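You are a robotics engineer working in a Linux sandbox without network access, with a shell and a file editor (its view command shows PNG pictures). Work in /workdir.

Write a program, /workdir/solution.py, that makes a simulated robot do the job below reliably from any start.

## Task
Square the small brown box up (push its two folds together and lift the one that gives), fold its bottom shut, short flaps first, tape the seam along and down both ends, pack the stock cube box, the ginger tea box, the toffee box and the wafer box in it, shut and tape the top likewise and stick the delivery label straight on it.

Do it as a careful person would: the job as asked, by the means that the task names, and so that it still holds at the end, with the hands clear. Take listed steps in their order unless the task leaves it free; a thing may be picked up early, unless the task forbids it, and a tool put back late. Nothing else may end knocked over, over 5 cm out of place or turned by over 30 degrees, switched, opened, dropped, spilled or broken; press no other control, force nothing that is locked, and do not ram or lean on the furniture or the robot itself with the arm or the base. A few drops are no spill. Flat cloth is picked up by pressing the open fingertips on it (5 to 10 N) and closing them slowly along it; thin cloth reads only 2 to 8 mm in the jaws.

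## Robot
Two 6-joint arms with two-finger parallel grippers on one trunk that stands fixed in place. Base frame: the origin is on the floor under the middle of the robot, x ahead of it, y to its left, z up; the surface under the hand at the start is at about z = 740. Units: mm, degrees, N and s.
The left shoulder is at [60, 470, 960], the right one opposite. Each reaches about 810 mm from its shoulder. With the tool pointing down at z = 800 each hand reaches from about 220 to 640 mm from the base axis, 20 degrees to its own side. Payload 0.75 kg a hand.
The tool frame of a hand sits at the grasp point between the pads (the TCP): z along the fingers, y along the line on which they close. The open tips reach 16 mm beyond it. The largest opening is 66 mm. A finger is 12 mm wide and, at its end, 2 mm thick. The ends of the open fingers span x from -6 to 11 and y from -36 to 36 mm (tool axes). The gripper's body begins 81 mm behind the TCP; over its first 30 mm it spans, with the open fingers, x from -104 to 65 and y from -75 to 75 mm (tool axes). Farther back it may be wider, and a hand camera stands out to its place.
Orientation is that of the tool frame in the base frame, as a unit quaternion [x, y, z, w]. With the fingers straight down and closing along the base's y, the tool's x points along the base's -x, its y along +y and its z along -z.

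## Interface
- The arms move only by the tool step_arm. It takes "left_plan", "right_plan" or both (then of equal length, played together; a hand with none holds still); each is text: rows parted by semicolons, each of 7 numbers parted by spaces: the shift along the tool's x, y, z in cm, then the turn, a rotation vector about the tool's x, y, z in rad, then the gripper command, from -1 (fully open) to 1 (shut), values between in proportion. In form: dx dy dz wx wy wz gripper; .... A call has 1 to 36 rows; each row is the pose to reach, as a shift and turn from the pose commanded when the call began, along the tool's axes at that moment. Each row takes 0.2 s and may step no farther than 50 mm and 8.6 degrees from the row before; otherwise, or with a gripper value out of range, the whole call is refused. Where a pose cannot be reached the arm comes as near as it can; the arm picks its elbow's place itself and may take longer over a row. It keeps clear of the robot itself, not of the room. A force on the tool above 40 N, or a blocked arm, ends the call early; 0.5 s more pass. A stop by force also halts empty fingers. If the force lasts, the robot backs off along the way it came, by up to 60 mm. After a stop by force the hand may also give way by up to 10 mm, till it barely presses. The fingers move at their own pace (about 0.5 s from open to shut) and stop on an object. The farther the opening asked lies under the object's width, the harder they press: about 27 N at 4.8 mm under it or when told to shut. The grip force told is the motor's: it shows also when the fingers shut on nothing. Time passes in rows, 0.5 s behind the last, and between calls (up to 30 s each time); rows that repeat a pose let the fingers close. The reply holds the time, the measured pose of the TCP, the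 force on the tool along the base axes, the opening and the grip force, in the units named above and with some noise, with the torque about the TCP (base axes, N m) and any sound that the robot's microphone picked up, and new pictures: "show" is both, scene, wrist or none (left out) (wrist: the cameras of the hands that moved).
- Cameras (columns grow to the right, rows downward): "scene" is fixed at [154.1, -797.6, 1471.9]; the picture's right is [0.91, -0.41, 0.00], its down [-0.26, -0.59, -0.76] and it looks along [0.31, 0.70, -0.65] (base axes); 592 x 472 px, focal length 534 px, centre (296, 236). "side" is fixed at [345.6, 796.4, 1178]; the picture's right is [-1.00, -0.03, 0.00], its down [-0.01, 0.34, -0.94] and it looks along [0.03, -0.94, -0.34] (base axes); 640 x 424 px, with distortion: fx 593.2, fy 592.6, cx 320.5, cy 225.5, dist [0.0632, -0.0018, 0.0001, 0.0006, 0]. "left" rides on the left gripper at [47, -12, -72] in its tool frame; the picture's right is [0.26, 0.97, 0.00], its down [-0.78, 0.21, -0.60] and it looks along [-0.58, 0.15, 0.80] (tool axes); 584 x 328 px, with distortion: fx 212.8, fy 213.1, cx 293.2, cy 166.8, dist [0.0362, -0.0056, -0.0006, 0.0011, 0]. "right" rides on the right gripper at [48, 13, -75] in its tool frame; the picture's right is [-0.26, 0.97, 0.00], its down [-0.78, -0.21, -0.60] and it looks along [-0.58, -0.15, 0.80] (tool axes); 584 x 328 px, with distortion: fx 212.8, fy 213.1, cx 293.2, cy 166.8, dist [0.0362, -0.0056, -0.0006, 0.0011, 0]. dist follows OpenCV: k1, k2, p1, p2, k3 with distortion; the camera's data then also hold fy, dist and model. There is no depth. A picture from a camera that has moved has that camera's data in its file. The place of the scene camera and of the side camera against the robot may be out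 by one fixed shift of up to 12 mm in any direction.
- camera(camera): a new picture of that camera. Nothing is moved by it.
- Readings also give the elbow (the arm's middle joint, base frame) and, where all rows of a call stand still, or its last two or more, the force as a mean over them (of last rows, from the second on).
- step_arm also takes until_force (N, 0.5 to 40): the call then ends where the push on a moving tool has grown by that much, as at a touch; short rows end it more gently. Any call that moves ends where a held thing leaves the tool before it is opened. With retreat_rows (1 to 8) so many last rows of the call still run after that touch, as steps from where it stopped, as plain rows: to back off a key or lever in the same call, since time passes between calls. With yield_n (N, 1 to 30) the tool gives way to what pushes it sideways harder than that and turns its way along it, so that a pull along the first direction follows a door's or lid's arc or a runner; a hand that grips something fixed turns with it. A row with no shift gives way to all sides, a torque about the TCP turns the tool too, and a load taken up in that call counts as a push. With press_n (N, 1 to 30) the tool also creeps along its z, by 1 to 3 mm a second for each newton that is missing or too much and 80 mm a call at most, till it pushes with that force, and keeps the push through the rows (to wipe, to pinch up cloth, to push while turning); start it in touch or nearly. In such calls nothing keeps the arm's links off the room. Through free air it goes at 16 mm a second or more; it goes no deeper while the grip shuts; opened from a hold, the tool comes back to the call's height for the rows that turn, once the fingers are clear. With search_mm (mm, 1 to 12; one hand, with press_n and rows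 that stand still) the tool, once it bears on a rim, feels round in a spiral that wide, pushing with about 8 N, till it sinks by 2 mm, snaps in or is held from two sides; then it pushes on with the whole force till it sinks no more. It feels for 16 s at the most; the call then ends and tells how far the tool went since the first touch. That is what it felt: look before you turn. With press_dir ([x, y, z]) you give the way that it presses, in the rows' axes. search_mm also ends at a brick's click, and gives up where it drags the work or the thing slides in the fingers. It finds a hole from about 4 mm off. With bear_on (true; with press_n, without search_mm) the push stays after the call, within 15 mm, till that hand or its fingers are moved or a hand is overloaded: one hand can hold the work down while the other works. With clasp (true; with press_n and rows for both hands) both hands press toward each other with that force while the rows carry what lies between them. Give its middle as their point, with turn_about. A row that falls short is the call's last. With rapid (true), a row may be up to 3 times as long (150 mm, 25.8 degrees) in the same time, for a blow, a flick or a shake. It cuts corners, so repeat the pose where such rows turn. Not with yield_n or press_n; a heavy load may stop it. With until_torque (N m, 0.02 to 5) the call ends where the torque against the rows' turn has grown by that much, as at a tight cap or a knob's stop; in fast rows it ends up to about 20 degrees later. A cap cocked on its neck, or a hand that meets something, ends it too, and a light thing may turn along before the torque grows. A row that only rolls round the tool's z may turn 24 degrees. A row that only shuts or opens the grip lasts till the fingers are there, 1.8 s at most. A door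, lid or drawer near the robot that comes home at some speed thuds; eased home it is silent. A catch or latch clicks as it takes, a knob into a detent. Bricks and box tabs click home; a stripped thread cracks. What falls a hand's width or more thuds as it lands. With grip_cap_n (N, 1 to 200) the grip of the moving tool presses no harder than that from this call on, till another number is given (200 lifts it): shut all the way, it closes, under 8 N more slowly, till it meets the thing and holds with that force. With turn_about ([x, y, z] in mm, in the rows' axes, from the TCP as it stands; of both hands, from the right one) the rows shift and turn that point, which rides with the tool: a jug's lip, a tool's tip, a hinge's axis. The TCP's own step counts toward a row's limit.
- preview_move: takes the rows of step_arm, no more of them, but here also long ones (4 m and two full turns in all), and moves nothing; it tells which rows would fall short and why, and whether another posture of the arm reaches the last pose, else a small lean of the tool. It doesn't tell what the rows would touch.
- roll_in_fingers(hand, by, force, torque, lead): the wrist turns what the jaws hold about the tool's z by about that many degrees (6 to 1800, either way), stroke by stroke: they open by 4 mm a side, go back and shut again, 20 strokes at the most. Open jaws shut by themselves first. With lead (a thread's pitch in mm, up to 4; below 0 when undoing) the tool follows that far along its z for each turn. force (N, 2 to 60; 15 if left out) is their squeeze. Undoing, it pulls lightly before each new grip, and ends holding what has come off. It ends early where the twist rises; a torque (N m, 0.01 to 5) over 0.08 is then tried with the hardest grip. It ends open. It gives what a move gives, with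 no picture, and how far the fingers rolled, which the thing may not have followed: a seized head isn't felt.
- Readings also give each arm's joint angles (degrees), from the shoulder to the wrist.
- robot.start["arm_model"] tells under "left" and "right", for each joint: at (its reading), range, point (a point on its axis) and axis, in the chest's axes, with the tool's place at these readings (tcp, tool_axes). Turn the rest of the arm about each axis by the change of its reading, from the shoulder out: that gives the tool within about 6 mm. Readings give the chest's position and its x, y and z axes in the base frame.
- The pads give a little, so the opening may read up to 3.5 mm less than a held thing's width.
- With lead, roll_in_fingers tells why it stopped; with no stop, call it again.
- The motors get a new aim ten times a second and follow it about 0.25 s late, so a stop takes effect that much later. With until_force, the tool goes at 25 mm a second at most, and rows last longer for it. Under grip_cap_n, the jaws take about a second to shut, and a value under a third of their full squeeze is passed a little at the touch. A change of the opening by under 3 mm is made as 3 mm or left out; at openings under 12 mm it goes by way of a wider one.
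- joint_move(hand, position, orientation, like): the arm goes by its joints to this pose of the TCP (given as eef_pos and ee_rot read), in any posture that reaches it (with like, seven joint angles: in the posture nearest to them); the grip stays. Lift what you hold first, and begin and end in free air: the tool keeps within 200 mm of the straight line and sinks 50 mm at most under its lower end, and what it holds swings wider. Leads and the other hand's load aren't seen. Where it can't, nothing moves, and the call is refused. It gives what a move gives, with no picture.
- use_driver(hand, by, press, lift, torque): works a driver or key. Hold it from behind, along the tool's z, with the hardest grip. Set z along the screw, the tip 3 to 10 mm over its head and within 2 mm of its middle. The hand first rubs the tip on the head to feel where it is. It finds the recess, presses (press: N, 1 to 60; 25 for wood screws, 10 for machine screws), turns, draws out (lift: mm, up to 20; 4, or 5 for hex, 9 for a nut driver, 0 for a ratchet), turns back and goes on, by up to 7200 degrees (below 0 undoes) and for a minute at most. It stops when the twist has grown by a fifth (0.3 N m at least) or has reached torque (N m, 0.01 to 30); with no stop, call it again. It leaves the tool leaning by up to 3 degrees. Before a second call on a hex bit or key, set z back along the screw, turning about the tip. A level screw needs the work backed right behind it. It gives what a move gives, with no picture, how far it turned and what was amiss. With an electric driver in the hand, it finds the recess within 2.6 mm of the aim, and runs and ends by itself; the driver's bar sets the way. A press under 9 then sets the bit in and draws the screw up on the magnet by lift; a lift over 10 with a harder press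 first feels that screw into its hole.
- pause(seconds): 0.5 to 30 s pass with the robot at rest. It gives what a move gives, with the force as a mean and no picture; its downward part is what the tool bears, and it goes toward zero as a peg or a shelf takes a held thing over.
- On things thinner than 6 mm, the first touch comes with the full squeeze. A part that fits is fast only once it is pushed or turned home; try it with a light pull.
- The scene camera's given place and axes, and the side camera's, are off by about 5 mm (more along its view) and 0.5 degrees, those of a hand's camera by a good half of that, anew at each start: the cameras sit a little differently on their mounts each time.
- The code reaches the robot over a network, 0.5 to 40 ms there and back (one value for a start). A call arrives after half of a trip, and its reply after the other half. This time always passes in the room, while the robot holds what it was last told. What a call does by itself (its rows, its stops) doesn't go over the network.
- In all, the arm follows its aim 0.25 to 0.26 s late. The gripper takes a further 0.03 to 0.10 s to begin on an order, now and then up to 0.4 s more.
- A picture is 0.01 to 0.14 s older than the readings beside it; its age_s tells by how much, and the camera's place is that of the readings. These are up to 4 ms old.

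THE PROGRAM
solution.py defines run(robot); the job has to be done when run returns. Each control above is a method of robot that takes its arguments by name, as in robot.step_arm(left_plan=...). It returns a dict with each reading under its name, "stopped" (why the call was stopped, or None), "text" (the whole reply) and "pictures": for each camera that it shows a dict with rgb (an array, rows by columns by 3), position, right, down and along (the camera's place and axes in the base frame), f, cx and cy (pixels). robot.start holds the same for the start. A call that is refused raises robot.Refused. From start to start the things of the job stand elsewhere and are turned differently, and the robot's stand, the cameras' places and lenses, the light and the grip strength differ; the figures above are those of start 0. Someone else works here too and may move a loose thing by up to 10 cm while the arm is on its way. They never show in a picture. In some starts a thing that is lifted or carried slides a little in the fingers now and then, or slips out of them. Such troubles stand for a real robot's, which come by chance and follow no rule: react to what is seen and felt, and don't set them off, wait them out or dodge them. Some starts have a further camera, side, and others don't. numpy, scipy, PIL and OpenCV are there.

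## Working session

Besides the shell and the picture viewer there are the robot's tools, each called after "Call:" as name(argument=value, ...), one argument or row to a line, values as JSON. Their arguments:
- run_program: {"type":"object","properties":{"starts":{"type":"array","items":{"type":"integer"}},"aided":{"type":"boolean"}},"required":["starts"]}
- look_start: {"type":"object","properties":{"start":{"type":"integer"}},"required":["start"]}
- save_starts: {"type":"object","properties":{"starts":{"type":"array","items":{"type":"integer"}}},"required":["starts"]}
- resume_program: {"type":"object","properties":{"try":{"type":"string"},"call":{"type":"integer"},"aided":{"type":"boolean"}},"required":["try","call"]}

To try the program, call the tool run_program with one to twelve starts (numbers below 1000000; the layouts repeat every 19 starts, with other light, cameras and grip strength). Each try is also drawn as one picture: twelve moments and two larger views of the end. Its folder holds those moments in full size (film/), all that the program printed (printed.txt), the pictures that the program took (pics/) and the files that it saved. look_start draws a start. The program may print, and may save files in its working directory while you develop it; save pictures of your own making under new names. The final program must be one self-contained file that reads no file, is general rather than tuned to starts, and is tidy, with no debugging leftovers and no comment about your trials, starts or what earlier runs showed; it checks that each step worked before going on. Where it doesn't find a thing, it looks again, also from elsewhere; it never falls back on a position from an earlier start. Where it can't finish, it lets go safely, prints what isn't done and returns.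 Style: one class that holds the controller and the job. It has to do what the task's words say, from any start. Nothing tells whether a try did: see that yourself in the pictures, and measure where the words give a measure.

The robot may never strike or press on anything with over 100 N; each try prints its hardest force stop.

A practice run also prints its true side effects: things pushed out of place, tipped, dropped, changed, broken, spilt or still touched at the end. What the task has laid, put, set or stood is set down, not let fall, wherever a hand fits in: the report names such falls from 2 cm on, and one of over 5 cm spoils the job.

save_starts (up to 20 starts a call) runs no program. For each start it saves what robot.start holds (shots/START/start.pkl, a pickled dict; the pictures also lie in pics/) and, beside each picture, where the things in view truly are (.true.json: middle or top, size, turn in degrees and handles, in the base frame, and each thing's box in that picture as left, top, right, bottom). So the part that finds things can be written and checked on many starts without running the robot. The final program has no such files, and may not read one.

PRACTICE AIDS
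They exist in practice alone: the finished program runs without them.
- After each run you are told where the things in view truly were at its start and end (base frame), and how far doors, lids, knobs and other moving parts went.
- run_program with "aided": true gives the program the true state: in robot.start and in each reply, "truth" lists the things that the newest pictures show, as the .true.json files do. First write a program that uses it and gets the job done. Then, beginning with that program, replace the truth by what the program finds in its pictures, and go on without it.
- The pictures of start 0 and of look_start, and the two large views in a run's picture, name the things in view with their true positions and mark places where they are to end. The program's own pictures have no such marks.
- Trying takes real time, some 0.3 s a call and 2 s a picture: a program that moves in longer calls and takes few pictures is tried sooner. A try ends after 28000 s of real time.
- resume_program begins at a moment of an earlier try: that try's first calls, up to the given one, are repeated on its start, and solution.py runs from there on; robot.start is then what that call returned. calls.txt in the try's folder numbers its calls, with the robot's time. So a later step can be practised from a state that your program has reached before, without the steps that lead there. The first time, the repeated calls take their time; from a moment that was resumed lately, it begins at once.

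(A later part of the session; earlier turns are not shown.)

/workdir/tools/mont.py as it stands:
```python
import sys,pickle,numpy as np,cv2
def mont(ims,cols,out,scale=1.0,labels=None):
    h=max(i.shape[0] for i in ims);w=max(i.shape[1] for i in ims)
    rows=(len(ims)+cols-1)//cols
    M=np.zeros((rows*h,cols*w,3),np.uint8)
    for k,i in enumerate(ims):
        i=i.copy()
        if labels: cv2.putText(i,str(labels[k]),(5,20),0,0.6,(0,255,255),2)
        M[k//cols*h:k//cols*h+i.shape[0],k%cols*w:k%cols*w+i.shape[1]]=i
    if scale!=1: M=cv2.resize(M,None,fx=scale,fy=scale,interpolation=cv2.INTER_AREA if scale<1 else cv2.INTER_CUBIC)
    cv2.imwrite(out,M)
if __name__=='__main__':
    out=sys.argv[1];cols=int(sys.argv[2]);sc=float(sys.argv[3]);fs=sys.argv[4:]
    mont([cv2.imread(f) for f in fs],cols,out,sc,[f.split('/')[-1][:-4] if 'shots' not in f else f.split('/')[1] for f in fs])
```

```bash
cd /workdir && for n in 14 15 20 21; do echo "#### e$n"; cat exp/e$n.py; done
```

```text
#### e14
def run(robot):
    s = which(robot); b = Dev(robot, s); load_truth(b, s)
    t = b.truth[BOX]; F = pose([*t['centre'][:2], TABLE], rot(UP, t['yaw'])) @ pose([-110, 0, 0])
    b.solids['box'] = [block(F, [0, -127, 0], [370, 127, 13])]
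    tilt = 6
    L = lambda x, z, lam, y, side: F @ tip([x, y, z], axes(lean(EX, lam), x=side * EY)) @ pose([-2.5, 0, 0])
    R = lambda x, z, y, side: F @ tip([x, y, z], axes(lean(-EX, tilt), y=side * EX)) @ pose([-2.5, -33 * side, 0])
    b.opening['left'] = 0
    cl, pl = best(b, 'left', itertools.product((-30, 0, 30), (1, -1)), lambda *c: [L(-10, 40, 30, *c), L(-10, 1, 30, *c), L(10, 1, 30, *c), L(50, 25, 42, *c)], cost=lambda y, s: abs(y) / 50)
    cr, pr = best(b, 'right', itertools.product((-35, 0, 35), (1, -1)), lambda *c: [R(378, 60, *c), R(378, 8, *c), R(330, 110, *c), R(270, 150, *c), R(160, 110, *c)], cost=lambda y, s: abs(y) / 50)
    b.travel('left', pl[0]); b.travel('right', pr[0])
    z0 = 12.2 - 66 * sin(tilt)
    b.move({'left': L(-10, -1, 30, *cl), 'right': R(378, z0 - 1, *cr)}, mm=8); b.snap('scene'); b.tell('down')
    b.move({'left': L(10, -1, 30, *cl), 'right': R(360, z0 - 1, *cr)}, mm=3); b.tell('push')
    b.move({'right': [R(210 + 150 * cos(a), 3.5 + 146 * sin(a), *cr) for a in (6, 12, 20, 30)]}, mm=4); b.tell('arc 30')
    b.move({'right': [R(213 + 150 * cos(a), 3.5 + 146 * sin(a), *cr) for a in (45, 60)]}, mm=8); b.tell('arc 60')
    A = lambda a, sh, r: R(220 + sh + r * cos(a), 0 + r * sin(a), *cr)
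    b.move({'right': [A(75, 22, 148), A(90, 48, 146)], 'left': [L(32, 10, 36, *cl), L(51, 25, 43, *cl)]}, mm=6); b.tell('90')
    b.move({'right': A(90, 50, 135)}, mm=5); b.tell('press')
    b.move({'left': [L(20, 30, 43, *cl), L(-60, 110, 43, *cl), L(-130, 170, 40, *cl)]}, mm=15); b.snap('scene'); b.tell('left off'); b.mark('half')
    for a in (105, 120, 135):
        b.move({'right': A(a, 50 + (a - 90) / 8, 135 + (a - 90) / 6)}, mm=8); b.tell('over', 'r')
    b.snap('scene'); b.mark('over')
    b.move({'right': [A(a, 55, 152) for a in range(125, 89, -7)] + [R(300, 160, *cr), R(320, 200, *cr)]}, mm=8); b.snap('scene'); b.tell('free', 'r'); b.mark('free')
    print(inv(F) @ b.true_box(2))
#### e15
def run(robot):
    b = Dev(robot, 14, resume=('024_start14', 'free'))
    # lying: z toward the robot (bottom flaps), RIGHT side up
    L = pose([389, -158, 817.5], axes(-EX, y=-UP))
    b.solids['box'] = box_solids(L)
    grip = lambda lam, side: pose([-7, 0, 0]) @ hinge(RIGHT) @ pose([0, 0, 30], rot(EY, -18)) @ tip([0, 0, 0], axes(lean(-EY, lam), y=side * EX))
    B = pose([385, -150, 867])
    high = lambda T, z: pose([*T[:2, 3], z], T[:3, :3])
    carry = [high(L, 880), high(between(L, B, .4), 935), high(B, 925), high(B, 866)]
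    c, p = best(b, 'right', itertools.product((15, 22, 30, 37), (1, -1)), lambda *c: [back(L @ grip(*c), 70), L @ grip(*c)], ('arm',), lambda *c: 0 if b.ways('right', [L @ grip(*c)] + [T @ grip(*c) for T in carry]) else 99)
    b.travel('right', p[0]); b.move({'right': L @ grip(*c)}, mm=12); b.jaws('right', 0); b.snap('scene'); b.tell('pinched', 'r')
    for T, k in zip(carry, (0, .5, 1, 1)):
        b.move({'right': T @ between(grip(*c), hinge(RIGHT) @ tip([0, 0, 30], axes(lean(-EY, c[0]), y=c[1] * EX)), k)}, mm=12, deg=4); b.snap('scene'); b.tell('carry', 'r', [BOX])
    b.jaws('right', 50); b.move({'right': back(b.aim('right'), 80)}); b.snap('scene'); b.tell('stood', 'r'); b.mark('stood')
    B = true_B(b) if hasattr(robot, 'camera') else B
    up = [0, 0, 0, 0]
    for f in (NEAR, FAR):
        b.solids['box'] = box_solids(B, up)
        P = lambda a, r, side: shifted(B @ hinge(f, a) @ tip([0, 0, r], axes(-UP, y=side * EX)), -UP * min(a / 4, 4))
        c, p = best(b, 'right', [(1,), (-1,)], lambda *c: [P(0, 90, *c), P(0, 45, *c), P(30, 45, *c), P(58, 45, *c)])
        b.travel('right', p[0]); b.move({'right': P(0, 45, *c)}, mm=12); b.jaws('right', 0); b.tell('pinched', 'r')
        b.move({'right': [P(a, 45, *c) for a in (10, 20, 30, 40, 50, 58)]}); b.snap('scene'); b.tell('bent', 'r', [BOX])
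        b.move({'right': [P(a, 45, *c) for a in (48, 38, 28)]}); b.jaws('right', 30); b.move({'right': P(28, 105, *c)}); b.opening['right'] = 0
        Q = lambda d, z: B @ hinge(f) @ tip([d, 0, z], axes(-UP, y=c[0] * EX))
        b.move({'right': [Q(22, 85), Q(24, 60)]}); b.tell('before', 'r', [BOX])
        for d, z in ((32, 28), (34, 0), (32, -15), (29, -28)):
            b.move({'right': Q(d, z)}, mm=8); b.tell('press', 'r', [BOX])
        b.snap('scene'); b.move({'right': Q(30, 110)}); b.jaws('right', 50); b.snap('scene'); b.tell('off', 'r', [BOX]); up[f] = 70
        b.mark('short%d' % f)
        B = true_B(b) if hasattr(robot, 'camera') else B
#### e20
def flank(B, f, a, t, s, side, sink=0, r=77, reach=22):
    """closed jaws, tool tilted inward by t, the flank on the flap's edge (or the tip on its face)"""
    H = hinge(f); R = hinge(f, t)[:3, :3] @ axes(-UP, y=side * EX)
    u = max(a, t + 23)
    p = np.array([r * sin(a), s, r * cos(a)]) - reach * np.array([sin(u), 0, cos(u)]) + 4.5 * np.array([-cos(u), 0, sin(u)])
    return B @ tip(apply(H, p) - sink * UP, R)
def run(robot):
    b = Dev(robot, 14, resume=('025_start14', 'stood')); live = hasattr(robot, 'camera')
    B = true_B(b); up = [0, 0, 0, 0]
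    def fold(f, s):
        b.solids['box'] = box_solids(B, up); b.opening['right'] = 0
        def script(side, end):
            S = [flank(B, f, a, 36, s, side, k) for a, k in ((0, -40), (0, -4), (3, 8), (15, 8), (30, 6), (45, 5), (60, 4))] + [flank(B, f, 76, 18, s, side, 3, 76)]
            return S + ([flank(B, f, 91, -15, s, side, 3, 74)] if f == RIGHT else [flank(B, f, a, end, s, side, 2, r) for a, r in ((92, 72), (112, 68), (130, 66))])
        c, p = best(b, 'right', itertools.product((1, -1), (0, 10)), script, cost=lambda s, e: e / 20)
        S = script(*c); b.travel('right', p[0]); b.move({'right': S[1]}, mm=15)
        for T in (S[2:4], S[4:7], S[7:]):
            b.move({'right': T}, mm=7); b.tell('fold', 'r', [BOX])
        return S
    for f in (NEAR, FAR):
        S = fold(f, 0)
        b.move({'right': [S[-3], shifted(S[-3], 100 * UP)]}); b.snap('scene'); b.tell('off', 'r', [BOX]); up[f] = 68
        B = true_B(b) if live else B
    b.mark('shorts'); b.solids['box'] = box_solids(B, up); b.opening['left'] = 66; b.opening['right'] = 66
    def LP(a, psi, sink):
        R = hinge(LEFT)[:3, :3] @ axes(lean(EX, 90 - psi), x=UP)
        return B @ pose(apply(hinge(LEFT, a), [0, 0, 76]) - sink * UP, R) @ pose([13.5, 0, 6])
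    L = [LP(0, 12, -35), LP(0, 12, -4), LP(3, 12, 9), LP(15, 13, 9), LP(30, 16, 7), LP(45, 19, 6), LP(60, 23, 5), LP(76, 27, 4), LP(92, 31, 4)]
    Q = lambda x, z: B @ tip([x, -36, 48.75 + z], axes(lean(EX, 25), x=EY), 33)
    S = [Q(52, 120), Q(52, 30), Q(48, -6)]
    b.reach('right', S); b.move({'right': S[1]}); b.move({'right': S[2]}, mm=6); b.tell('hold', 'r', [BOX])
    b.reach('left', L); b.snap('left'); b.move({'left': L[1]}, mm=15)
    for T in (L[2:4], L[4:6]):
        b.move({'left': T}, mm=7); b.tell('left flap', 'l', [BOX])
    b.move({'right': [shifted(S[-1], 30 * UP), back(shifted(S[-1], 30 * UP), 100)]}); b.move({'left': L[6:]}, mm=7); b.snap('scene'); b.tell('left shut', 'l', [BOX])
    b.move({'left': [L[-2], L[-3], LP(50, 20, -20), shifted(LP(50, 30, -60), 110 * EY)]}); b.snap('left'); b.tell('off', 'l', [BOX]); up = [90, 45, 90, 0]
    b.mark('leftshut'); B = true_B(b, 4) if live else B
    S = fold(RIGHT, -55); b.snap('scene'); b.mark('shut'); B = true_B(b) if live else B
    V = lambda a, z, side: B @ tip(apply(hinge(LEFT, a), [-3, 5, 56]) + z * UP, rot(UP, 38) @ axes(lean(-EY, 48), y=side * EX), 33 * side)
    vs = lambda side: [V(40, 40, side), V(40, 2, side), V(60, 0, side), V(75, 0, side), V(90, -2, side)]
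    c, p = best(b, 'left', [(1,), (-1,)], vs, ('box',)); b.travel('left', p[0]); b.move({'left': vs(*c)[1:]}, mm=7); b.tell('both', 'lr', [BOX])
    b.move({'right': shifted(S[-1], [0, -60, 100])}); b.tell('left holds', 'l', [BOX]); b.mark('holds')
    b.snap('scene'); b.snap('left'); b.snap('right')
    for z in (-8, -16): b.move({'left': V(90, z, *c)}); b.tell('left presses', 'l', [BOX])
#### e21
def run(robot):
    b = Dev(robot, 14, resume=('032_start14', 'leftshut')); live = hasattr(robot, 'camera')
    B = true_B(b, 4); up = [90, 41, 90, 0]; f = RIGHT; s = -55
    b.move({'left': shifted(b.aim('left'), [-30, 130, 30])})
    b.solids['box'] = box_solids(B, up); b.opening['right'] = 0
    script = lambda side: [flank(B, f, a, 36, s, side, k) for a, k in ((0, -40), (0, -4), (3, 8), (15, 8), (30, 6), (45, 5), (60, 4))] + [flank(B, f, 76, 18, s, side, 3, 76), flank(B, f, 91, -15, s, side, 8, 74)]
    c, p = best(b, 'right', [(1,), (-1,)], script); S = script(*c); b.travel('right', p[0]); b.move({'right': S[1]}, mm=15); b.move({'right': S[2:]}, mm=7); b.snap('scene'); b.tell('fold', 'r', [BOX])
    B = true_B(b) if live else B
    V = lambda a, z, side: B @ tip(apply(hinge(LEFT, a), [-3, 5, 56]) + z * UP, rot(UP, 38) @ axes(lean(-EY, 48), y=side * EX), 33 * side)
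    vs = lambda side: [V(40, 40, side), V(40, 2, side), V(60, -2, side), V(75, -5, side), V(90, -16, side)]
    c, p = best(b, 'left', [(1,), (-1,)], vs, ('box',)); b.travel('left', p[0]); b.move({'left': vs(*c)[1:]}, mm=7); b.tell('both', 'lr', [BOX])
    b.move({'right': shifted(S[-1], [0, -60, 100])}); b.snap('scene'); b.tell('left holds', 'l', [BOX]); b.B = B = true_B(b) if live else B
    b.solids['box'] = box_solids(B, [90] * 4); b.mark('holds')
    G = b.G; b.opening['right'] = 44
    grip = lambda side: tip([-31, -18, -18], axes(lean(EX, 19), y=side * EY))
    tape = lambda side: [gun_at(B, *a) @ grip(side) for a in ((160, 60, 85), (126, 0, 85), (126, 65, 85), (0, 65, 80), (-126, 65, 60), (-126, -20, 42), (-140, -20, 80))]
    for side in (1, -1): print(side, [(round(b.ease(p)), np.degrees(p[[0, len(p) // 2, -1]]).astype(int).tolist()) for p in b.ways('right', tape(side))])
    H = grip(-1); b.H = H
    b.reach('right', [shifted(G @ H, 90 * UP), G @ H]); b.snap('right'); b.tell('over gun', 'r', [GUN])
    b.move({'right': G @ H}, mm=12); b.jaws('right', 0); b.snap('right'); b.tell('grip', 'r', [GUN])
    b.load['right'] = np.r_[inv(H)[:3, 3], 3.5]; del b.solids[GUN]
    b.held['right'] = np.array([[*apply(inv(H), p[:3]), p[3]] for p in [(35, 11, 0, 58), (95, -25, 0, 36), (135, -42, 0, 32), (-70, -18, -5, 24), (-105, -18, -5, 24), (-138, -18, -5, 24)]])
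    b.move({'right': shifted(G @ H, 120 * UP)}, mm=8); b.snap('right'); b.tell('lift', 'r', [GUN]); b.mark('gun')
    b.reach("right", tape(-1)[:6], pace=.6); b.snap('right'); b.snap('scene'); b.snap('left'); b.tell('hang', 'r', [GUN]); print('gun should be', (b.at('right') @ inv(H))[:3, 3]); b.mark('hang')
```

```bash
cd /workdir && for n in 23 24 25 26 28 29 30 31; do echo "#### e$n"; cat exp/e$n.py; done; cat tools/pnp.py tools/fitarm2.py
```

```text
#### e23
def gunpose(b):
    t = b.truth[GUN]; c = np.array(t['centre'], float); h = np.array(t['handles'], float).ravel()[:3] - c; Bi = inv(b.B)
    h = Bi[:3, :3] @ h; phi = math.degrees(math.atan2(h[2], -h[0])) + 11; r = apply(Bi, c) + axes(-EY, x=EX * cos(phi) - UP * sin(phi)) @ ROLLER
    return 'phi %.0f roller %s' % (phi, r.round()) if t['n'] == b.n else ''
def run(robot):
    b = Dev(robot, 14, resume=('033_start14', 'hang')); live = hasattr(robot, 'camera')
    B, H = b.B, b.H; b.load['right'][3] = 4.5
    g = lambda *a: gun_at(B, *a) @ H
    b.move({'left': shifted(b.aim('left'), -10 * UP)})
    b.move({'right': [g(150, 10, 85)]}, mm=12)
    for phi, x in ((85, 110), (85, 102), (100, 116), (100, 106), (108, 106)):
        b.move({'right': [g(140, 10, phi), g(138, -20, phi)]}, mm=12); b.move({'right': g(x, -20, phi)}, mm=5); b.tell('press %d %d ' % (phi, x) + gunpose(b), 'r', [BOX])
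        b.move({'right': g(x, 25, phi)}, mm=6); b.tell('roll ' + gunpose(b), 'r', [BOX])
        if 'rip' in b.reading['text'].replace('grip', ''): break
    b.mark('rolled')
    for x, z in ((116, 48), (116, 58), (105, 60), (45, 60)):
        b.move({'right': g(x, z, 85)}, mm=6); b.tell('roll ' + gunpose(b), 'r', [BOX])
    b.mark('half')
    b.move({'left': back(b.aim('left'), 120)})
    lookat(b, 'left', apply(B, [100, 0, 50]), [(-.7, -1, -.5), (-.5, -1, -.5)])
#### e24
def run(robot):
    b = Dev(robot, 14, resume=('035_start14', 'rolled')); live = hasattr(robot, 'camera')
    B, H = b.B, b.H
    g = lambda *a: gun_at(B, *a) @ H
    roller = lambda: apply(inv(B) @ b.at('right') @ inv(H), ROLLER).round()
    def go(*P, mm=6):
        b.move({'right': [g(*p, 3) for p in P]}, mm=mm, deg=3); b.tell('%s fk%s ' % (P[-1], roller()) + gunpose(b), 'r', [BOX])
    go((112, 74, 85)); go((100, 62, 85)); go((45, 62, 85))
    b.mark('half')
    W = lambda z: B @ tip([40, 56, 53.5 + z], axes(lean(-EY, 55), y=EX), 0)
    b.move({'left': [shifted(b.aim('left'), 45 * UP), W(25), W(-22)]}, mm=10); b.tell('left', 'l', [BOX])
    go((0, 62, 80)); go((-60, 62, 65)); go((-105, 62, 45)); b.mark('corner'); b.snap('left')
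    go((-126, 62, 40)); go((-122, 50, 40), (-114, 40, 40)); go((-114, -15, 40)); b.mark('down'); b.snap('side')
    for phi in (48, 56, 64, 72): go((-114, -15, phi))
    b.snap('side'); go((-150, -15, 72)); b.snap('side'); go((-150, 20, 72)); b.mark('cut')
    b.move({'left': back(b.aim('left'), 120)})
    lookat(b, 'left', apply(B, [-113, 0, 30]), [(.7, -1, -.5), (.5, -1, -.5), (.5, -1, -1)])
#### e25
def run(robot):
    b = Dev(robot, 14, resume=('036_start14', 'corner')); live = hasattr(robot, 'camera')
    B, H = b.B, b.H
    g = lambda *a: gun_at(B, *a) @ H
    roller = lambda: apply(inv(B) @ b.at('right') @ inv(H), ROLLER).round()
    def go(*P, mm=6):
        b.move({'right': [g(*p, 3) for p in P]}, mm=mm, deg=3); b.tell('%s fk%s ' % (P[-1], roller()) + gunpose(b), 'r', [BOX])
    go((-122, 62, 40), (-120, 50, 40), (-114, 40, 40), (-114, 12, 40)); b.mark('down')
    for phi in (48, 56, 64, 72): go((-114, 10, phi)); b.snap('side')
    go((-150, 10, 72)); b.snap('side'); go((-160, 40, 72)); b.mark('cut')
    b.move({'left': back(b.aim('left'), 120)})
    lookat(b, 'left', apply(B, [-113, 0, 30]), [(.7, -1, -.5), (.5, -1, -.5), (.5, -1, -1)])
#### e26
def clasp(B, h, z, pitch, gap, x):
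    s = SIDE[h]; return B @ tip([0, s * (78.5 + gap), z], axes(lean(-s * EY, 90 - pitch), x=x))
def run(robot):
    b = Dev(robot, 14, resume=('037_start14', 'cut')); live = hasattr(robot, 'camera')
    B, H, G = b.B, b.H, b.G
    b.move({'left': back(b.aim('left'), 120)})
    b.reach('right', [shifted(G @ H, 80 * UP), G @ H], pace=.7); b.settle('right'); b.tell('over', 'r', [GUN]); b.move({'right': shifted(G @ H, -2 * UP)}, mm=8); b.tell('down', 'r', [GUN])
    b.load['right'] *= 0; b.jaws('right', 44); b.held['right'] = np.zeros((0, 4)); b.gun_solids(14); b.move({'right': shifted(G @ H, 90 * UP)}); b.tell('gun back', 'r', [GUN]); b.mark('taped')
    B = true_B(b, 9) if live else B
    E = pose([375, -240, 792.75]); b.opening = {h: 66 for h in SIDE}
    def script(h, turn):
        S = [clasp(B, h, -15, 22, g, UP) for g in (40, 8, -8)]
        for k in range(13):
            S.append(clasp(pose([385, -190, 935], between(B, E, k / 12)[:3, :3] @ rot(EY, turn * 15 * k)), h, -15, 22 * cos(15 * k), -8, UP))
        return S + [clasp(shifted(E, dz * UP) @ OVER, h, -15, -22, g, UP) for g, dz in ((-8, 20), (-8, -3), (30, 0))]
    for turn in (1, -1): print(turn, [[(round(b.ease(p)), round(b.clearance(h, p, ('box', 'arm')).min()), np.degrees(p[[0, -1]]).astype(int).tolist()) for p in b.ways(h, script(h, turn))] for h in SIDE])
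    turn = max((1, -1), key=lambda t: min(max([b.ease(p) for p in b.ways(h, script(h, t))] + [-99]) for h in SIDE))
    S = {h: script(h, turn) for h in SIDE}
    for h in SIDE: b.reach(h, S[h])
    b.move({h: S[h][1] for h in SIDE}, mm=12); b.settle('left', 'right'); b.tell('near', 'lr', [BOX])
    for a, c, mm in ((2, 3, 4), (3, 4, 12), (4, 10, 12), (10, 16, 12), (16, 17, 15), (17, 18, 5), (18, 19, 8)):
        b.move({h: S[h][a:c] for h in SIDE}, mm=mm, deg=6); b.tell('flip %d' % c, 'lr', [BOX])
    b.snap('scene'); B = true_B(b) if live else E; b.B = B; b.solids['box'] = box_solids(B, lower=[90] * 4); b.mark('flipped')
    def sp(h, a, up=0):
        s = SIDE[h]; edge = apply(hinge(2 - s, a), [0, 0, 77])
        return B @ tip(edge + 14 * lean(-s * EY, 68) + 6 * lean(-s * EY, 158) + up * UP, axes(lean(-s * EY, 50), x=-UP))
    S = {h: [sp(h, 0, 40), sp(h, 0, 4), sp(h, -3, -6), sp(h, -20, -6), sp(h, -40, -4), sp(h, -58, -3), sp(h, -35, 5), sp(h, -20, 50)] for h in SIDE}
    for h in SIDE: b.reach(h, S[h])
    for a, c, mm in ((1, 2, 12), (2, 4, 7), (4, 6, 7), (6, 8, 15)):
        b.move({h: S[h][a:c] for h in SIDE}, mm=mm, deg=6); b.tell('spread %d' % c, 'lr', [BOX])
    b.snap('scene'); b.B = true_B(b) if live else E; b.mark('spread')
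#### e28
def run(robot):
    b = Dev(robot, 14, resume=('038_start14', 'taped')); live = hasattr(robot, 'camera')
    B = true_B(b, 9)
    E = pose([370, -235, 792.75]); b.opening = {'left': 0, 'right': 66}
    def script(h, turn):
        s = SIDE[h]
        def at(F, a, gap):
            F = F @ pose(R=rot(EY, turn * a))
            if h == 'right': return F @ tip([0, s * (78.5 + gap), -22], axes(lean(-s * EY, 90 - 9 * cos(a)), x=UP))
            return F @ tip([0, s * (78.5 + gap), -22], rot(EY, -turn * a) @ axes(lean(-s * EY, 82), x=rot(EY, turn * (a - 100)) @ -UP))
        S = [at(B, 0, g) for g in (40, 8, -6)] + [at(pose([385, -190, 940], between(B, E, k / 12)[:3, :3]), 15 * k, -6) for k in range(13)]
        return S + [at(shifted(E, dz * UP), 180, g) for g, dz in ((-6, 20), (-6, 0), (30, 0))]
    for turn in (1, -1): print(turn, [[(round(b.ease(p)), round(b.clearance(h, p, ('box', 'arm')).min())) for p in b.ways(h, script(h, turn))] for h in SIDE])
    turn = max((1, -1), key=lambda t: min(max([b.ease(p) for p in b.ways(h, script(h, t))] + [-99]) for h in SIDE))
    S = {h: script(h, turn) for h in SIDE}
    for h in SIDE: b.reach(h, S[h])
    b.snap('side')
    b.move({h: S[h][1] for h in SIDE}, mm=12); b.settle('left', 'right'); b.tell('near', 'lr', [BOX])
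    for a, c, mm in ((2, 3, 4), (3, 4, 12), (4, 10, 12), (10, 16, 12), (16, 17, 15), (17, 18, 5), (18, 19, 8)):
        b.move({h: S[h][a:c] for h in SIDE}, mm=mm, deg=6); b.tell('flip %d' % c, 'lr', [BOX])
        if c == 16: b.snap('side')
        if live and c in (4, 16) and b.truth[BOX]['centre'][2] < 900: return
    b.snap('scene'); B = true_B(b) if live else E; b.B = B; b.solids['box'] = box_solids(B, lower=[90] * 4); b.mark('flipped')
    def sp(h, a, up=0):
        s = SIDE[h]; edge = apply(hinge(2 - s, a), [0, 0, 77])
        return B @ tip(edge + 14 * lean(-s * EY, 68) + 6 * lean(-s * EY, 158) + up * UP, axes(lean(-s * EY, 50), x=-UP))
    S = {h: [sp(h, 0, 40), sp(h, 0, 4), sp(h, -3, -6), sp(h, -20, -6), sp(h, -40, -4), sp(h, -58, -3), sp(h, -35, 5), sp(h, -20, 50)] for h in SIDE}
    b.opening['left'] = 66
    for h in SIDE: b.reach(h, S[h])
    for a, c, mm in ((1, 2, 12), (2, 4, 7), (4, 6, 7), (6, 8, 15)):
        b.move({h: S[h][a:c] for h in SIDE}, mm=mm, deg=6); b.tell('spread %d' % c, 'lr', [BOX])
    b.snap('scene'); b.B = true_B(b) if live else E; b.mark('spread')
#### e29
LAB = 'delivery label'
def run(robot):
    b = Dev(robot, 14, resume=('038_start14', 'taped')); live = hasattr(robot, 'camera')
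    B = b.B = true_B(b, 9); b.opening = {'left': 26, 'right': 66}
    L = pose([545, 180, 815.3]); H = tip([-43, 0, 0], rot(UP, -15) @ axes(lean(EX, 72), y=UP))
    T = B @ pose([0, 30, 53.5])
    S = [shifted(L @ H, [-45, 0, 2]), L @ H, shifted(L @ H, [-15, 0, 12]), shifted(L @ H, [-50, 0, 30]), shifted(L @ H, [-110, 0, 70])]
    b.reach('left', S); b.settle('left'); b.snap('left'); b.move({'left': S[1]}, mm=6); b.snap('left'); b.jaws('left', 0); b.snap('left'); b.tell('pinch', 'l', [LAB])
    for P in S[2:]: b.move({'left': P}, mm=6); b.snap('scene'); b.tell('pull', 'l', [LAB, 'label feeder'])
    b.snap('left'); b.mark('label')
    A = lambda z: T @ about([-43, 0, z], EY, 12) @ shifted(H, z * UP)
    b.reach('left', [A(70), A(3)], pace=.6); b.settle('left')
    lookat(b, 'right', apply(T, [0, 0, 20]), [(0, 1, -.4), (.2, 1, -.4)], (200,)); b.tell('over', 'l', [LAB]); b.mark('over')
    for z in (25, 3): b.move({'left': A(z)}, mm=6); b.snap('right'); b.tell('low', 'l', [LAB])
    b.mark('low')
#### e30
LAB = 'delivery label'
def run(robot):
    b = Dev(robot, 14, resume=('041_start14', 'low')); live = hasattr(robot, 'camera')
    B = b.B
    H = tip([-43, 0, 0], rot(UP, -15) @ axes(lean(EX, 72), y=UP)); T = B @ pose([0, 30, 53.5])
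    A = lambda z: T @ about([-43, 0, z], EY, 24) @ shifted(H, z * UP)
    b.move({'left': A(8)}, mm=5, deg=3); b.snap('right'); b.tell('low', 'l', [LAB])
    b.opening['right'] = 30
    W = lambda x, y, z: T @ tip([x, y, z], axes(lean(-EX, 15), y=EY))
    W2 = lambda x, y, z: T @ tip([x, y, z], axes(lean(-EX, 15), y=-EY))
    W = max((W, W2), key=lambda W: max([min(b.ease(p), 15) + min(b.clearance('right', p, ('box',)).min(), 60) for p in b.ways('right', [W(38, 0, 30), W(38, 0, -8)])] + [-99]))
    b.reach('right', [W(38, 0, 30), W(38, 0, -8), W(-50, 0, -8)]); b.move({'right': W(38, 0, -6)}, mm=6); b.tell('press', 'lr', [LAB]); b.mark('pressed')
    b.opening['left'] = 14; b.move({'left': [A(10), A(13), A(13)]}); b.tell('open', 'l', [LAB]); b.snap('right')
    b.move({'left': back(A(13), 22)}, mm=4); b.tell('out', 'l', [LAB, BOX]); b.snap('right')
    b.move({'left': shifted(back(A(13), 100), 100 * EY)}); b.tell('away', 'l', [LAB, BOX]); b.snap('right')
    b.move({'right': W(-50, 0, -6)}, mm=8); b.tell('wiped', 'r', [LAB, BOX]); b.snap('right')
    b.move({'right': W(-50, 0, 60)}); b.snap('right'); b.snap('scene'); b.tell('off', 'r', [LAB, BOX]); b.mark('wiped')
#### e31
LAB = 'delivery label'
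def run(robot):
    b = Dev(robot, 14, resume=('041_start14', 'low')); live = hasattr(robot, 'camera')
    B = b.B
    H = tip([-43, 0, 0], rot(UP, -15) @ axes(lean(EX, 72), y=UP)); T = B @ pose([0, 30, 53.5])
    A = lambda z: T @ about([-43, 0, z], EY, 20) @ shifted(H, z * UP)
    b.move({'left': A(70)}, mm=6, deg=3); b.snap('right'); b.tell('up', 'l', [LAB, BOX])
    b.opening['right'] = 30
    W = lambda x, y, z: T @ tip([x, y, z], axes(lean(-EX, 15), y=EY))
    b.reach('right', [W(48, 0, 30), W(38, 0, -8), W(-50, 0, -8)])
    for z in (0, -3, -7):
        b.move({'left': A(14)}, mm=6); b.move({'right': W(42, 0, z)}, mm=6); b.tell('press', 'r', [LAB]); b.move({'right': W(48, 0, 30)})
        b.move({'left': shifted(A(60), [0, 0, 0])}, mm=6); b.snap('right'); b.tell('up', 'l', [LAB, BOX])
import sys,pickle; sys.path.insert(0,'dev'); sys.path.insert(0,'tools')
from lib0 import *
from scipy.optimize import least_squares
from scipy.ndimage import map_coordinates
from mont import mont
np.set_printoptions(precision=2,suppress=True,linewidth=170)
def campose(p): return pose(p['position'],ortho(np.column_stack([p['right'],p['down'],p['along']])))
def proj(p,C,X):
    P=(np.atleast_2d(X)-C[:3,3])@C[:3,:3]; z=np.maximum(P[:,2],5); x=P[:,0]/z;y=P[:,1]/z
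    k1,k2,p1,p2,_=p.get('dist',[0]*5); r=np.minimum(x*x+y*y,4); s=1+k1*r+k2*r*r
    return np.c_[p['f']*(x*s+2*p1*x*y+p2*(r+2*x*x))+p['cx']-.5,p.get('fy',p['f'])*(y*s+p1*(r+2*y*y)+2*p2*x*y)+p['cy']-.5]
def rays(p,C,uv):
    K=np.array([[p['f'],0,p['cx']-.5],[0,p.get('fy',p['f']),p['cy']-.5],[0,0,1]])
    x=cv2.undistortPoints(np.array(uv,float).reshape(-1,1,2),K,np.array(p.get('dist',[0.]*5),float)).reshape(-1,2)
    return np.c_[x,np.ones(len(x))]@C[:3,:3].T
def onz(p,C,uv,z):
    d=rays(p,C,uv);return C[:3,3]+d*((z-C[2,3])/d[:,2])[:,None]
def bump(C,x): return pose(C[:3,3]+x[:3],Rot.from_rotvec(x[3:]/300).as_matrix()@C[:3,:3])
def flat_edges(d):
    x0,x1,a,b,x2,x3=d
    E=[([x0,a,7.2],[x0,52,7.2]),([x0,-52,7.2],[x0,-a,7.2]),([x0+8,-a,7.4],[146,-a,12.2]),([154,-b,12.5],[x1,-b,12.5]),([x1,-b,12.5],[x1,-53,12.5]),([x1,53,12.5],[x1,b,12.5]),([x3,-47,12.5],[x3,47,12.5]),([x1,b,12.5],[154,b,12.5]),([146,a,12.2],[x0+8,a,7.4])]
    P=[];D=[];I=[]
    for k,((A,B),n) in enumerate(zip(E,[8,8,16,24,8,8,10,24,16])):
        A,B=np.array(A),np.array(B);s=(np.arange(n)+.7)/(n+.4)
        P.append(A+s[:,None]*(B-A));D.append(np.tile(unit(B-A),(n,1)));I+= [k]*n
    return np.vstack(P),np.vstack(D),np.array(I)
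D0=np.array([1,368,124,128,0,370.])
def tf(T,P): return np.asarray(P)@T[:3,:3].T+T[:3,3]
def search(p,C,P,Dv,feat,free,w):
    u=proj(p,C,P);t=proj(p,C,P+Dv)-u;t/=np.linalg.norm(t,axis=1)[:,None];n=np.c_[-t[:,1],t[:,0]]
    s=np.arange(-w-1,w+1.01,.5);U=u[:,None]+s[None,:,None]*n[:,None]
    f=map_coordinates(feat,[U[...,1],U[...,0]],order=1);ok=map_coordinates(free,[U[...,1],U[...,0]],order=0)>0
    g=(f[:,:-2]-f[:,2:])*(ok[:,:-2]&ok[:,2:]);k=g[:,1:-1].argmax(1)+1;i=np.arange(len(P))
    a,b,c=g[i,k-1],g[i,k],g[i,k+1];off=s[k+1]+.5*np.clip(.5*(a-c)/(a-2*b+c-1e-9),-1,1)
    good=(b>12)&ok[:,len(s)//2]&(a>0)&(c>0)
    return u+off[:,None]*n,n,good
def fingers(ims):
    I=np.array(ims).max(3);m=np.percentile(I,60,axis=0)<75
    m[:95]=0
    return m
def flatpose(L):
    T={}
    for l in L:
        for t in l['r'].get('truth') or []: T.setdefault(t['name'],t)
    loc={'':(110,0),' left wall':(75,0),' back wall':(260,0),' right wall':(295,0),' left top flap':(75,85),' left bottom flap':(75,-85),' right top flap':(295,85),' right bottom flap':(295,-85),' front top flap':(110,88.7),' front bottom flap':(110,-88.7),' back top flap':(260,88.7),' back bottom flap':(260,-88.7)}
    A=np.array([v for k,v in loc.items() if 'small brown box'+k in T]);B=np.array([T['small brown box'+k]['centre'][:2] for k in loc if 'small brown box'+k in T])
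    a=A-A.mean(0);b=B-B.mean(0);y=math.atan2((a[:,0]*b[:,1]-a[:,1]*b[:,0]).sum(),(a*b).sum())
    return pose(np.r_[B.mean(0)-rz(y)[:2,:2]@A.mean(0),740],rz(y)),T
if __name__=='__main__':
  out={}
  for run in sys.argv[1:]:
    L=pickle.load(open(f'runs/{run}/log.pkl','rb'));B,T=flatpose(L);P,Dv,I=flat_edges(D0);P=tf(B,P);Dv=Dv@B[:3,:3].T
    for h in SIDE:
        V=[(a,l) for a,l in zip(L[:-1],L[1:]) if l['what']=='cam' and l['name']==h][:40]
        m=fingers([l['r']['pictures'][h]['rgb'] for a,l in V]);free=1-cv2.dilate(m.astype(np.uint8),np.ones((9,9)));free[:2]=0;free[-2:]=0;free[:,:2]=0;free[:,-2:]=0
        cv2.imwrite(f'view/mask_{run}_{h}.png',m.astype(np.uint8)*255)
        res=[];ims=[]
        for a,l in V:
            p=l['r']['pictures'][h];C0=campose(p);C=C0.copy();im=p['rgb'].astype(np.float32)
            for w,sg in [(40,2),(30,1.5),(15,1),(6,.7),(3,.5),(2,.5)]:
                feat=cv2.GaussianBlur(np.clip(im[...,0]-im[...,2],10,70)*3 if w>4 else im[...,0]-.5*im[...,2],(0,0),sg)
                u,n,g=search(p,C,P,Dv,feat,free,w)
                f=lambda x:np.r_[((proj(p,bump(C,x),P[g])-u[g])*n[g]).sum(1),x*(.15 if w>10 else .01)]
                s=least_squares(f,np.zeros(6),loss='soft_l1' if w>20 else 'cauchy',f_scale=max(w/10,.4));C=bump(C,s.x)
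            r=s.fun[:-6];inl=abs(r)<1;gi=np.where(g)[0][inl]
            q=np.radians(np.delete(a['r'][h+'_joint angles'],2))
            res.append(dict(q=q,qc=ik(h,a['cmd'][h],q),C0=C0,C=C,idx=gi,u=u[gi],n=n[gi],rms=r[inl].std(),frac=inl.mean(),p={k:v for k,v in p.items() if k!='rgb'},k=l['n']))
            v=p['rgb'][:,:,::-1].copy()
            for x in proj(p,C0,P): cv2.circle(v,tuple(np.clip(x,-99,999).round().astype(int)),1,(0,0,255),-1)
            for x in proj(p,C,P): cv2.circle(v,tuple(np.clip(x,-99,999).round().astype(int)),1,(0,255,0),-1)
            ims.append(v)
        print(run,h,[(len(r['idx']),round(float(r['rms']),2)) for r in res][:14],np.array([r['frac'] for r in res]).round(1))
        out[run,h]=dict(B=B,views=res)
  mont(ims[:9],3,'view/a.png');pickle.dump(out,open('view/pnp.pkl','wb'))
import sys; sys.path.insert(0,'tools')
from pnp import *; from sag import gfeat; from plot import panel
out=pickle.load(open('view/pnp.pkl','rb'));SAVE={}
np.set_printoptions(precision=2,suppress=True,linewidth=200)
for (run,h),d in out.items():
    V=[v for v in d['views'] if v['frac']>.88 and len(v['idx'])>65];B=d['B']
    X=np.mean([inv(fk(h,v['q']))@v['C0'] for v in V],0);X[:3,:3]=ortho(X[:3,:3])
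    for v in V:
        v['q']=ik(h,v['C0']@inv(X),v['q']);v['g']=gfeat(h,v['q'])@[10,5,7,1.4]
    qm=np.mean([v['q'] for v in V],0)
    S=pose([60,470*SIDE[h],960])
    def cam(v,x):
        q=v['q']+np.radians(x[:6]+x[18:24]*(v['q']-qm)+x[30:36]*v['g']/[1,7,4,.6,.6,.1])
        return S@pose(x[12:15],Rot.from_rotvec(np.radians(x[15:18])).as_matrix())@inv(S)@fk(h,q)@pose(x[6:9])@X@pose([0,0,0],Rot.from_rotvec(np.radians(x[9:12])).as_matrix())
    def f(x,w):
        P=tf(B,flat_edges(D0+x[24:30])[0]);r=[]
        for v in V:
            r.append(((proj(v['p'],cam(v,x),P[v['idx']])-v['u'])*v['n']).sum(1))
        return np.r_[np.concatenate(r),x*w]
    print(run,h,len(V),X[:3,3],Rot.from_matrix(X[:3,:3]).as_rotvec(degrees=True))
    for wb,wr,wg,wc in ((.05,100,100,100),(.05,.5,100,100),(.05,100,.5,100),(.05,100,100,.5)):
        w=np.r_[[.05]*6,[.2]*3,[1.5]*3,[wb]*3,[wr]*3,[wg]*6,[.3]*6,[wc]*6]
        s=least_squares(f,np.zeros(36),args=(w,),loss='soft_l1');x=s.x
        print('  rms %.3f'%s.fun[:-36].std(),'off',x[:6],'cam',x[6:12],'base',x[12:15],x[15:18] if wr<1 else x[18:24] if wg<1 else x[30:] if wc<1 else x[24:30])
        if (run,h) not in SAVE: SAVE[run,h]=(x,X)
pickle.dump(SAVE,open('view/cal.pkl','wb'))
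```

View /workdir/start0/pics/000_scene.png

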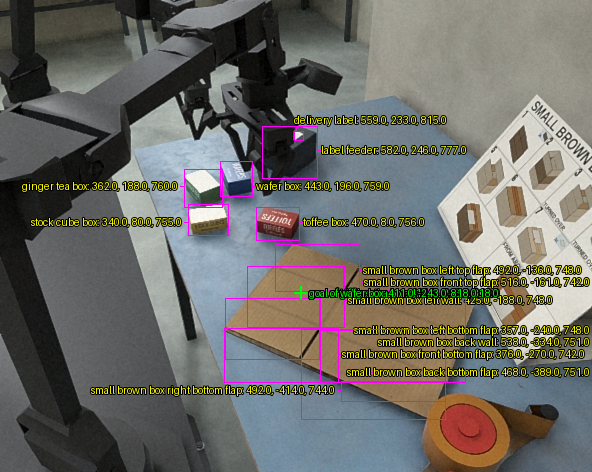

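```bash
cd /workdir && cat tools/lay.py tools/mont.py mk.sh && python3 tools/lay.py; ls view | head -30; ls runs | tr '\n' ' '; cat shots/3/pics/*scene.true.json | head -c 1800
```

```text
import sys,glob; sys.path.insert(0,'tools')
from gunv import *
def truth(s):
    T={}
    for f in glob.glob('shots/%d/pics/*.true.json'%s):
        for t in [v for v in json.load(open(f)).values() if isinstance(v,list)][0]: T[t['name']]=t
    return T
if __name__=='__main__':
  ims=[]
  for s in range(19):
    st=pickle.load(open('shots/%d/start.pkl'%s,'rb'));p=st['pictures']['scene'];k=.3
    W=pose([0,0,740],rot(UP,-90))
    im=rectify(p,campose(p),W,(-520,760),(60,900),k,step=200,gam=.9)
    px=lambda P:np.c_[(-P[:,1]+520)*k,(900-P[:,0])*k].astype(np.int32)
    for n,t in truth(s).items():
        if 'size' in t and 'centre' in t:
            a,b=t['size'][0]/2,t['size'][1]/2;c=np.array([[-a,-b,0],[a,-b,0],[a,b,0],[-a,b,0]])
            if n==BOX:c=np.array([[-110,-127,0],[260,-127,0],[260,127,0],[-110,127,0]])
            cv2.polylines(im,[px(tf(pose(t['centre'],rot(UP,t['yaw'])),c))],True,(0,0,255),1)
    cv2.putText(im,str(s),(5,20),0,.7,(0,255,255),2);ims.append(im)
  mont(ims,4,'view/a.png')
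import sys,pickle,numpy as np,cv2
def mont(ims,cols,out,scale=1.0,labels=None):
    h=max(i.shape[0] for i in ims);w=max(i.shape[1] for i in ims)
    rows=(len(ims)+cols-1)//cols
    M=np.zeros((rows*h,cols*w,3),np.uint8)
    for k,i in enumerate(ims):
        i=i.copy()
        if labels: cv2.putText(i,str(labels[k]),(5,20),0,0.6,(0,255,255),2)
        M[k//cols*h:k//cols*h+i.shape[0],k%cols*w:k%cols*w+i.shape[1]]=i
    if scale!=1: M=cv2.resize(M,None,fx=scale,fy=scale,interpolation=cv2.INTER_AREA if scale<1 else cv2.INTER_CUBIC)
    cv2.imwrite(out,M)
if __name__=='__main__':
    out=sys.argv[1];cols=int(sys.argv[2]);sc=float(sys.argv[3]);fs=sys.argv[4:]
    mont([cv2.imread(f) for f in fs],cols,out,sc,[f.split('/')[-1][:-4] if 'shots' not in f else f.split('/')[1] for f in fs])
#!/bin/bash
cat "$@" > /workdir/solution.py && python3 -m py_compile /workdir/solution.py && rm -rf /workdir/__pycache__
a.png
b.png
cal.pkl
kp.pkl
mask_004_start14_left.png
mask_004_start14_right.png
mask_004_start4_left.png
mask_004_start4_right.png
mask_004_start9_left.png
mask_004_start9_right.png
pnp.pkl
s1.png
s2.png
002_start4 003_start4 004_start14 004_start4 004_start9 005_start4 006_start14 007_start14 008_start14 009_start14 010_start14 011_start14 012_start14 013_start14 014_start14 015_start14 016_start14 017_start14 018_start14 019_start14 020_start14 021_start14 022_start14 022_start4 022_start9 023_start14 023_start4 024_start14 025_start14 026_start14 027_start14 028_start14 029_start14 030_start14 031_start14 032_start14 033_start14 034_start14 035_start14 036_start14 037_start14 038_start14 039_start14 040_start14 041_start14 042_start14 043_start14 {"time_s": 0.0, "things": [{"name": "small brown box", "centre": [356.0, -117.0, 742.0], "size": [220.0, 101.0, 4.0], "yaw": -97.0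, "tilt": 0, "foot_top_z": [740.0, 743.0]}, {"name": "stock cube box", "centre": [529.0, 57.0, 755.0], "size": [75.0, 48.0, 30.0], "yaw": 93.0, "tilt": 0, "foot_top_z": [740.0, 770.0], "box": [333, 193, 364, 231]}, {"name": "small brown box inside", "top": [312.0, -111.0, 818.0], "size": [208.0, 138.0], "yaw": -97.0}, {"name": "ginger tea box", "centre": [285.0, 196.0, 760.0], "size": [80.0, 52.0, 40.0], "yaw": 4.0, "tilt": 0, "foot_top_z": [740.0, 780.0], "box": [206, 151, 246, 183]}, {"name": "toffee box", "centre": [396.0, 128.0, 756.0], "size": [78.0, 50.0, 32.0], "yaw": -12.0, "tilt": 0, "foot_top_z": [740.0, 772.0], "box": [262, 173, 301, 205]}, {"name": "wafer box", "centre": [391.0, 269.0, 759.0], "size": [80.0, 54.0, 38.0], "yaw": -67.0, "tilt": 0, "foot_top_z": [740.0, 778.0], "box": [263, 151, 295, 164]}, {"name": "delivery label", "centre": [520.0, 202.0, 815.0], "size": [76.0, 114.0, 0.0], "yaw": -76.0, "tilt": 0, "foot_top_z": [814.0, 816.0], "box": [307, 128, 372, 158]}, {"name": "small brown box left wall", "centre": [361.0, -82.0, 748.0], "moves": "turns", "axis": [-0.99, 0.13, 0.0], "pivot": [351.0, -157.0, 749.0], "now": 2.0, "shut_open": [90.0, 0.0], "box": [225, 238, 292, 304]}, {"name": "small brown box front top flap", "centre": [444.0, -129.0, 742.0], "handles": [[474.0, -132.0, 742.0]], "moves": "turns", "axis": [-0.13, -0.99, 0.0], "pivot": [406.0, -124.0, 742.0], "now": 0.0, "shut_open": [90.0, 0.0], "box": [284, 247, 334, 309]}, {"name": "small brown box back wall", "centre": [337.0, -266.0, 751.0], "moves": "turns", "axis": [-0.99, 0.13, 0.0], "pivot": [323.0, -375.0, 749.0], "now": 178.0, "shut_open": [90.0, 0.0]
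```

View /workdir/view/a.png

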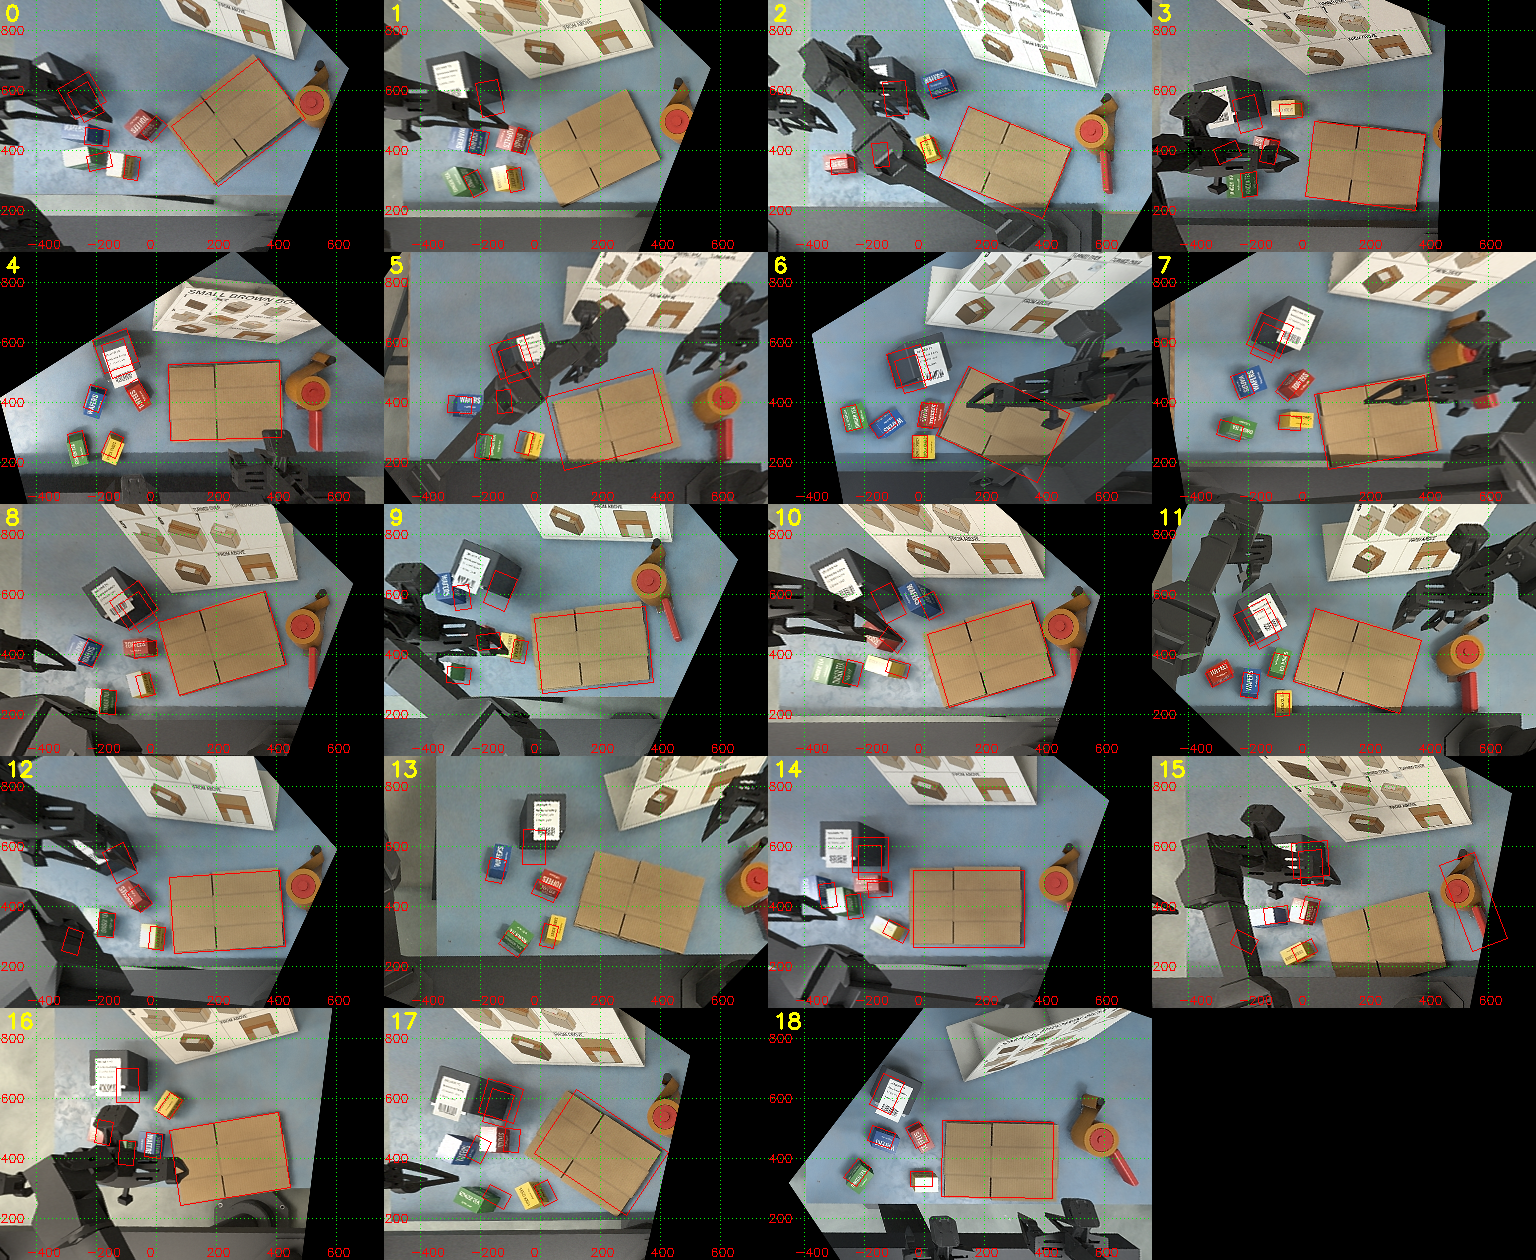

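```bash
cd /workdir && ls runs/03[2-9]*/*.png runs/04*/*.png | grep -E "left|right" | tr '\n' ' '; python3 tools/mont.py view/a.png 3 0.9 $(ls runs/032*/*left.png | head -2) $(ls runs/033*/*right.png | head -4) $(ls runs/033*/*left.png | head -1) $(ls runs/037*/*left.png | tail -1) $(ls runs/041*/*left.png | head -1)
```

```text
runs/032_start14/053_left.png runs/032_start14/061_left.png runs/032_start14/073_left.png runs/032_start14/074_right.png runs/033_start14/074_right.png runs/033_start14/077_right.png runs/033_start14/079_right.png runs/033_start14/082_right.png runs/033_start14/084_left.png runs/034_start14/100_left.png runs/035_start14/096_left.png runs/036_start14/097_left.png runs/036_start14/112_left.png runs/037_start14/111_left.png runs/041_start14/118_left.png runs/041_start14/120_left.png runs/041_start14/122_left.png runs/041_start14/129_left.png runs/041_start14/134_right.png runs/041_start14/136_right.png runs/041_start14/138_right.png runs/042_start14/140_right.png runs/042_start14/144_right.png runs/042_start14/146_right.png runs/042_start14/148_right.png runs/042_start14/150_right.png runs/042_start14/152_right.png runs/043_start14/140_right.png runs/043_start14/146_right.png runs/043_start14/151_right.png runs/043_start14/156_right.png 
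```

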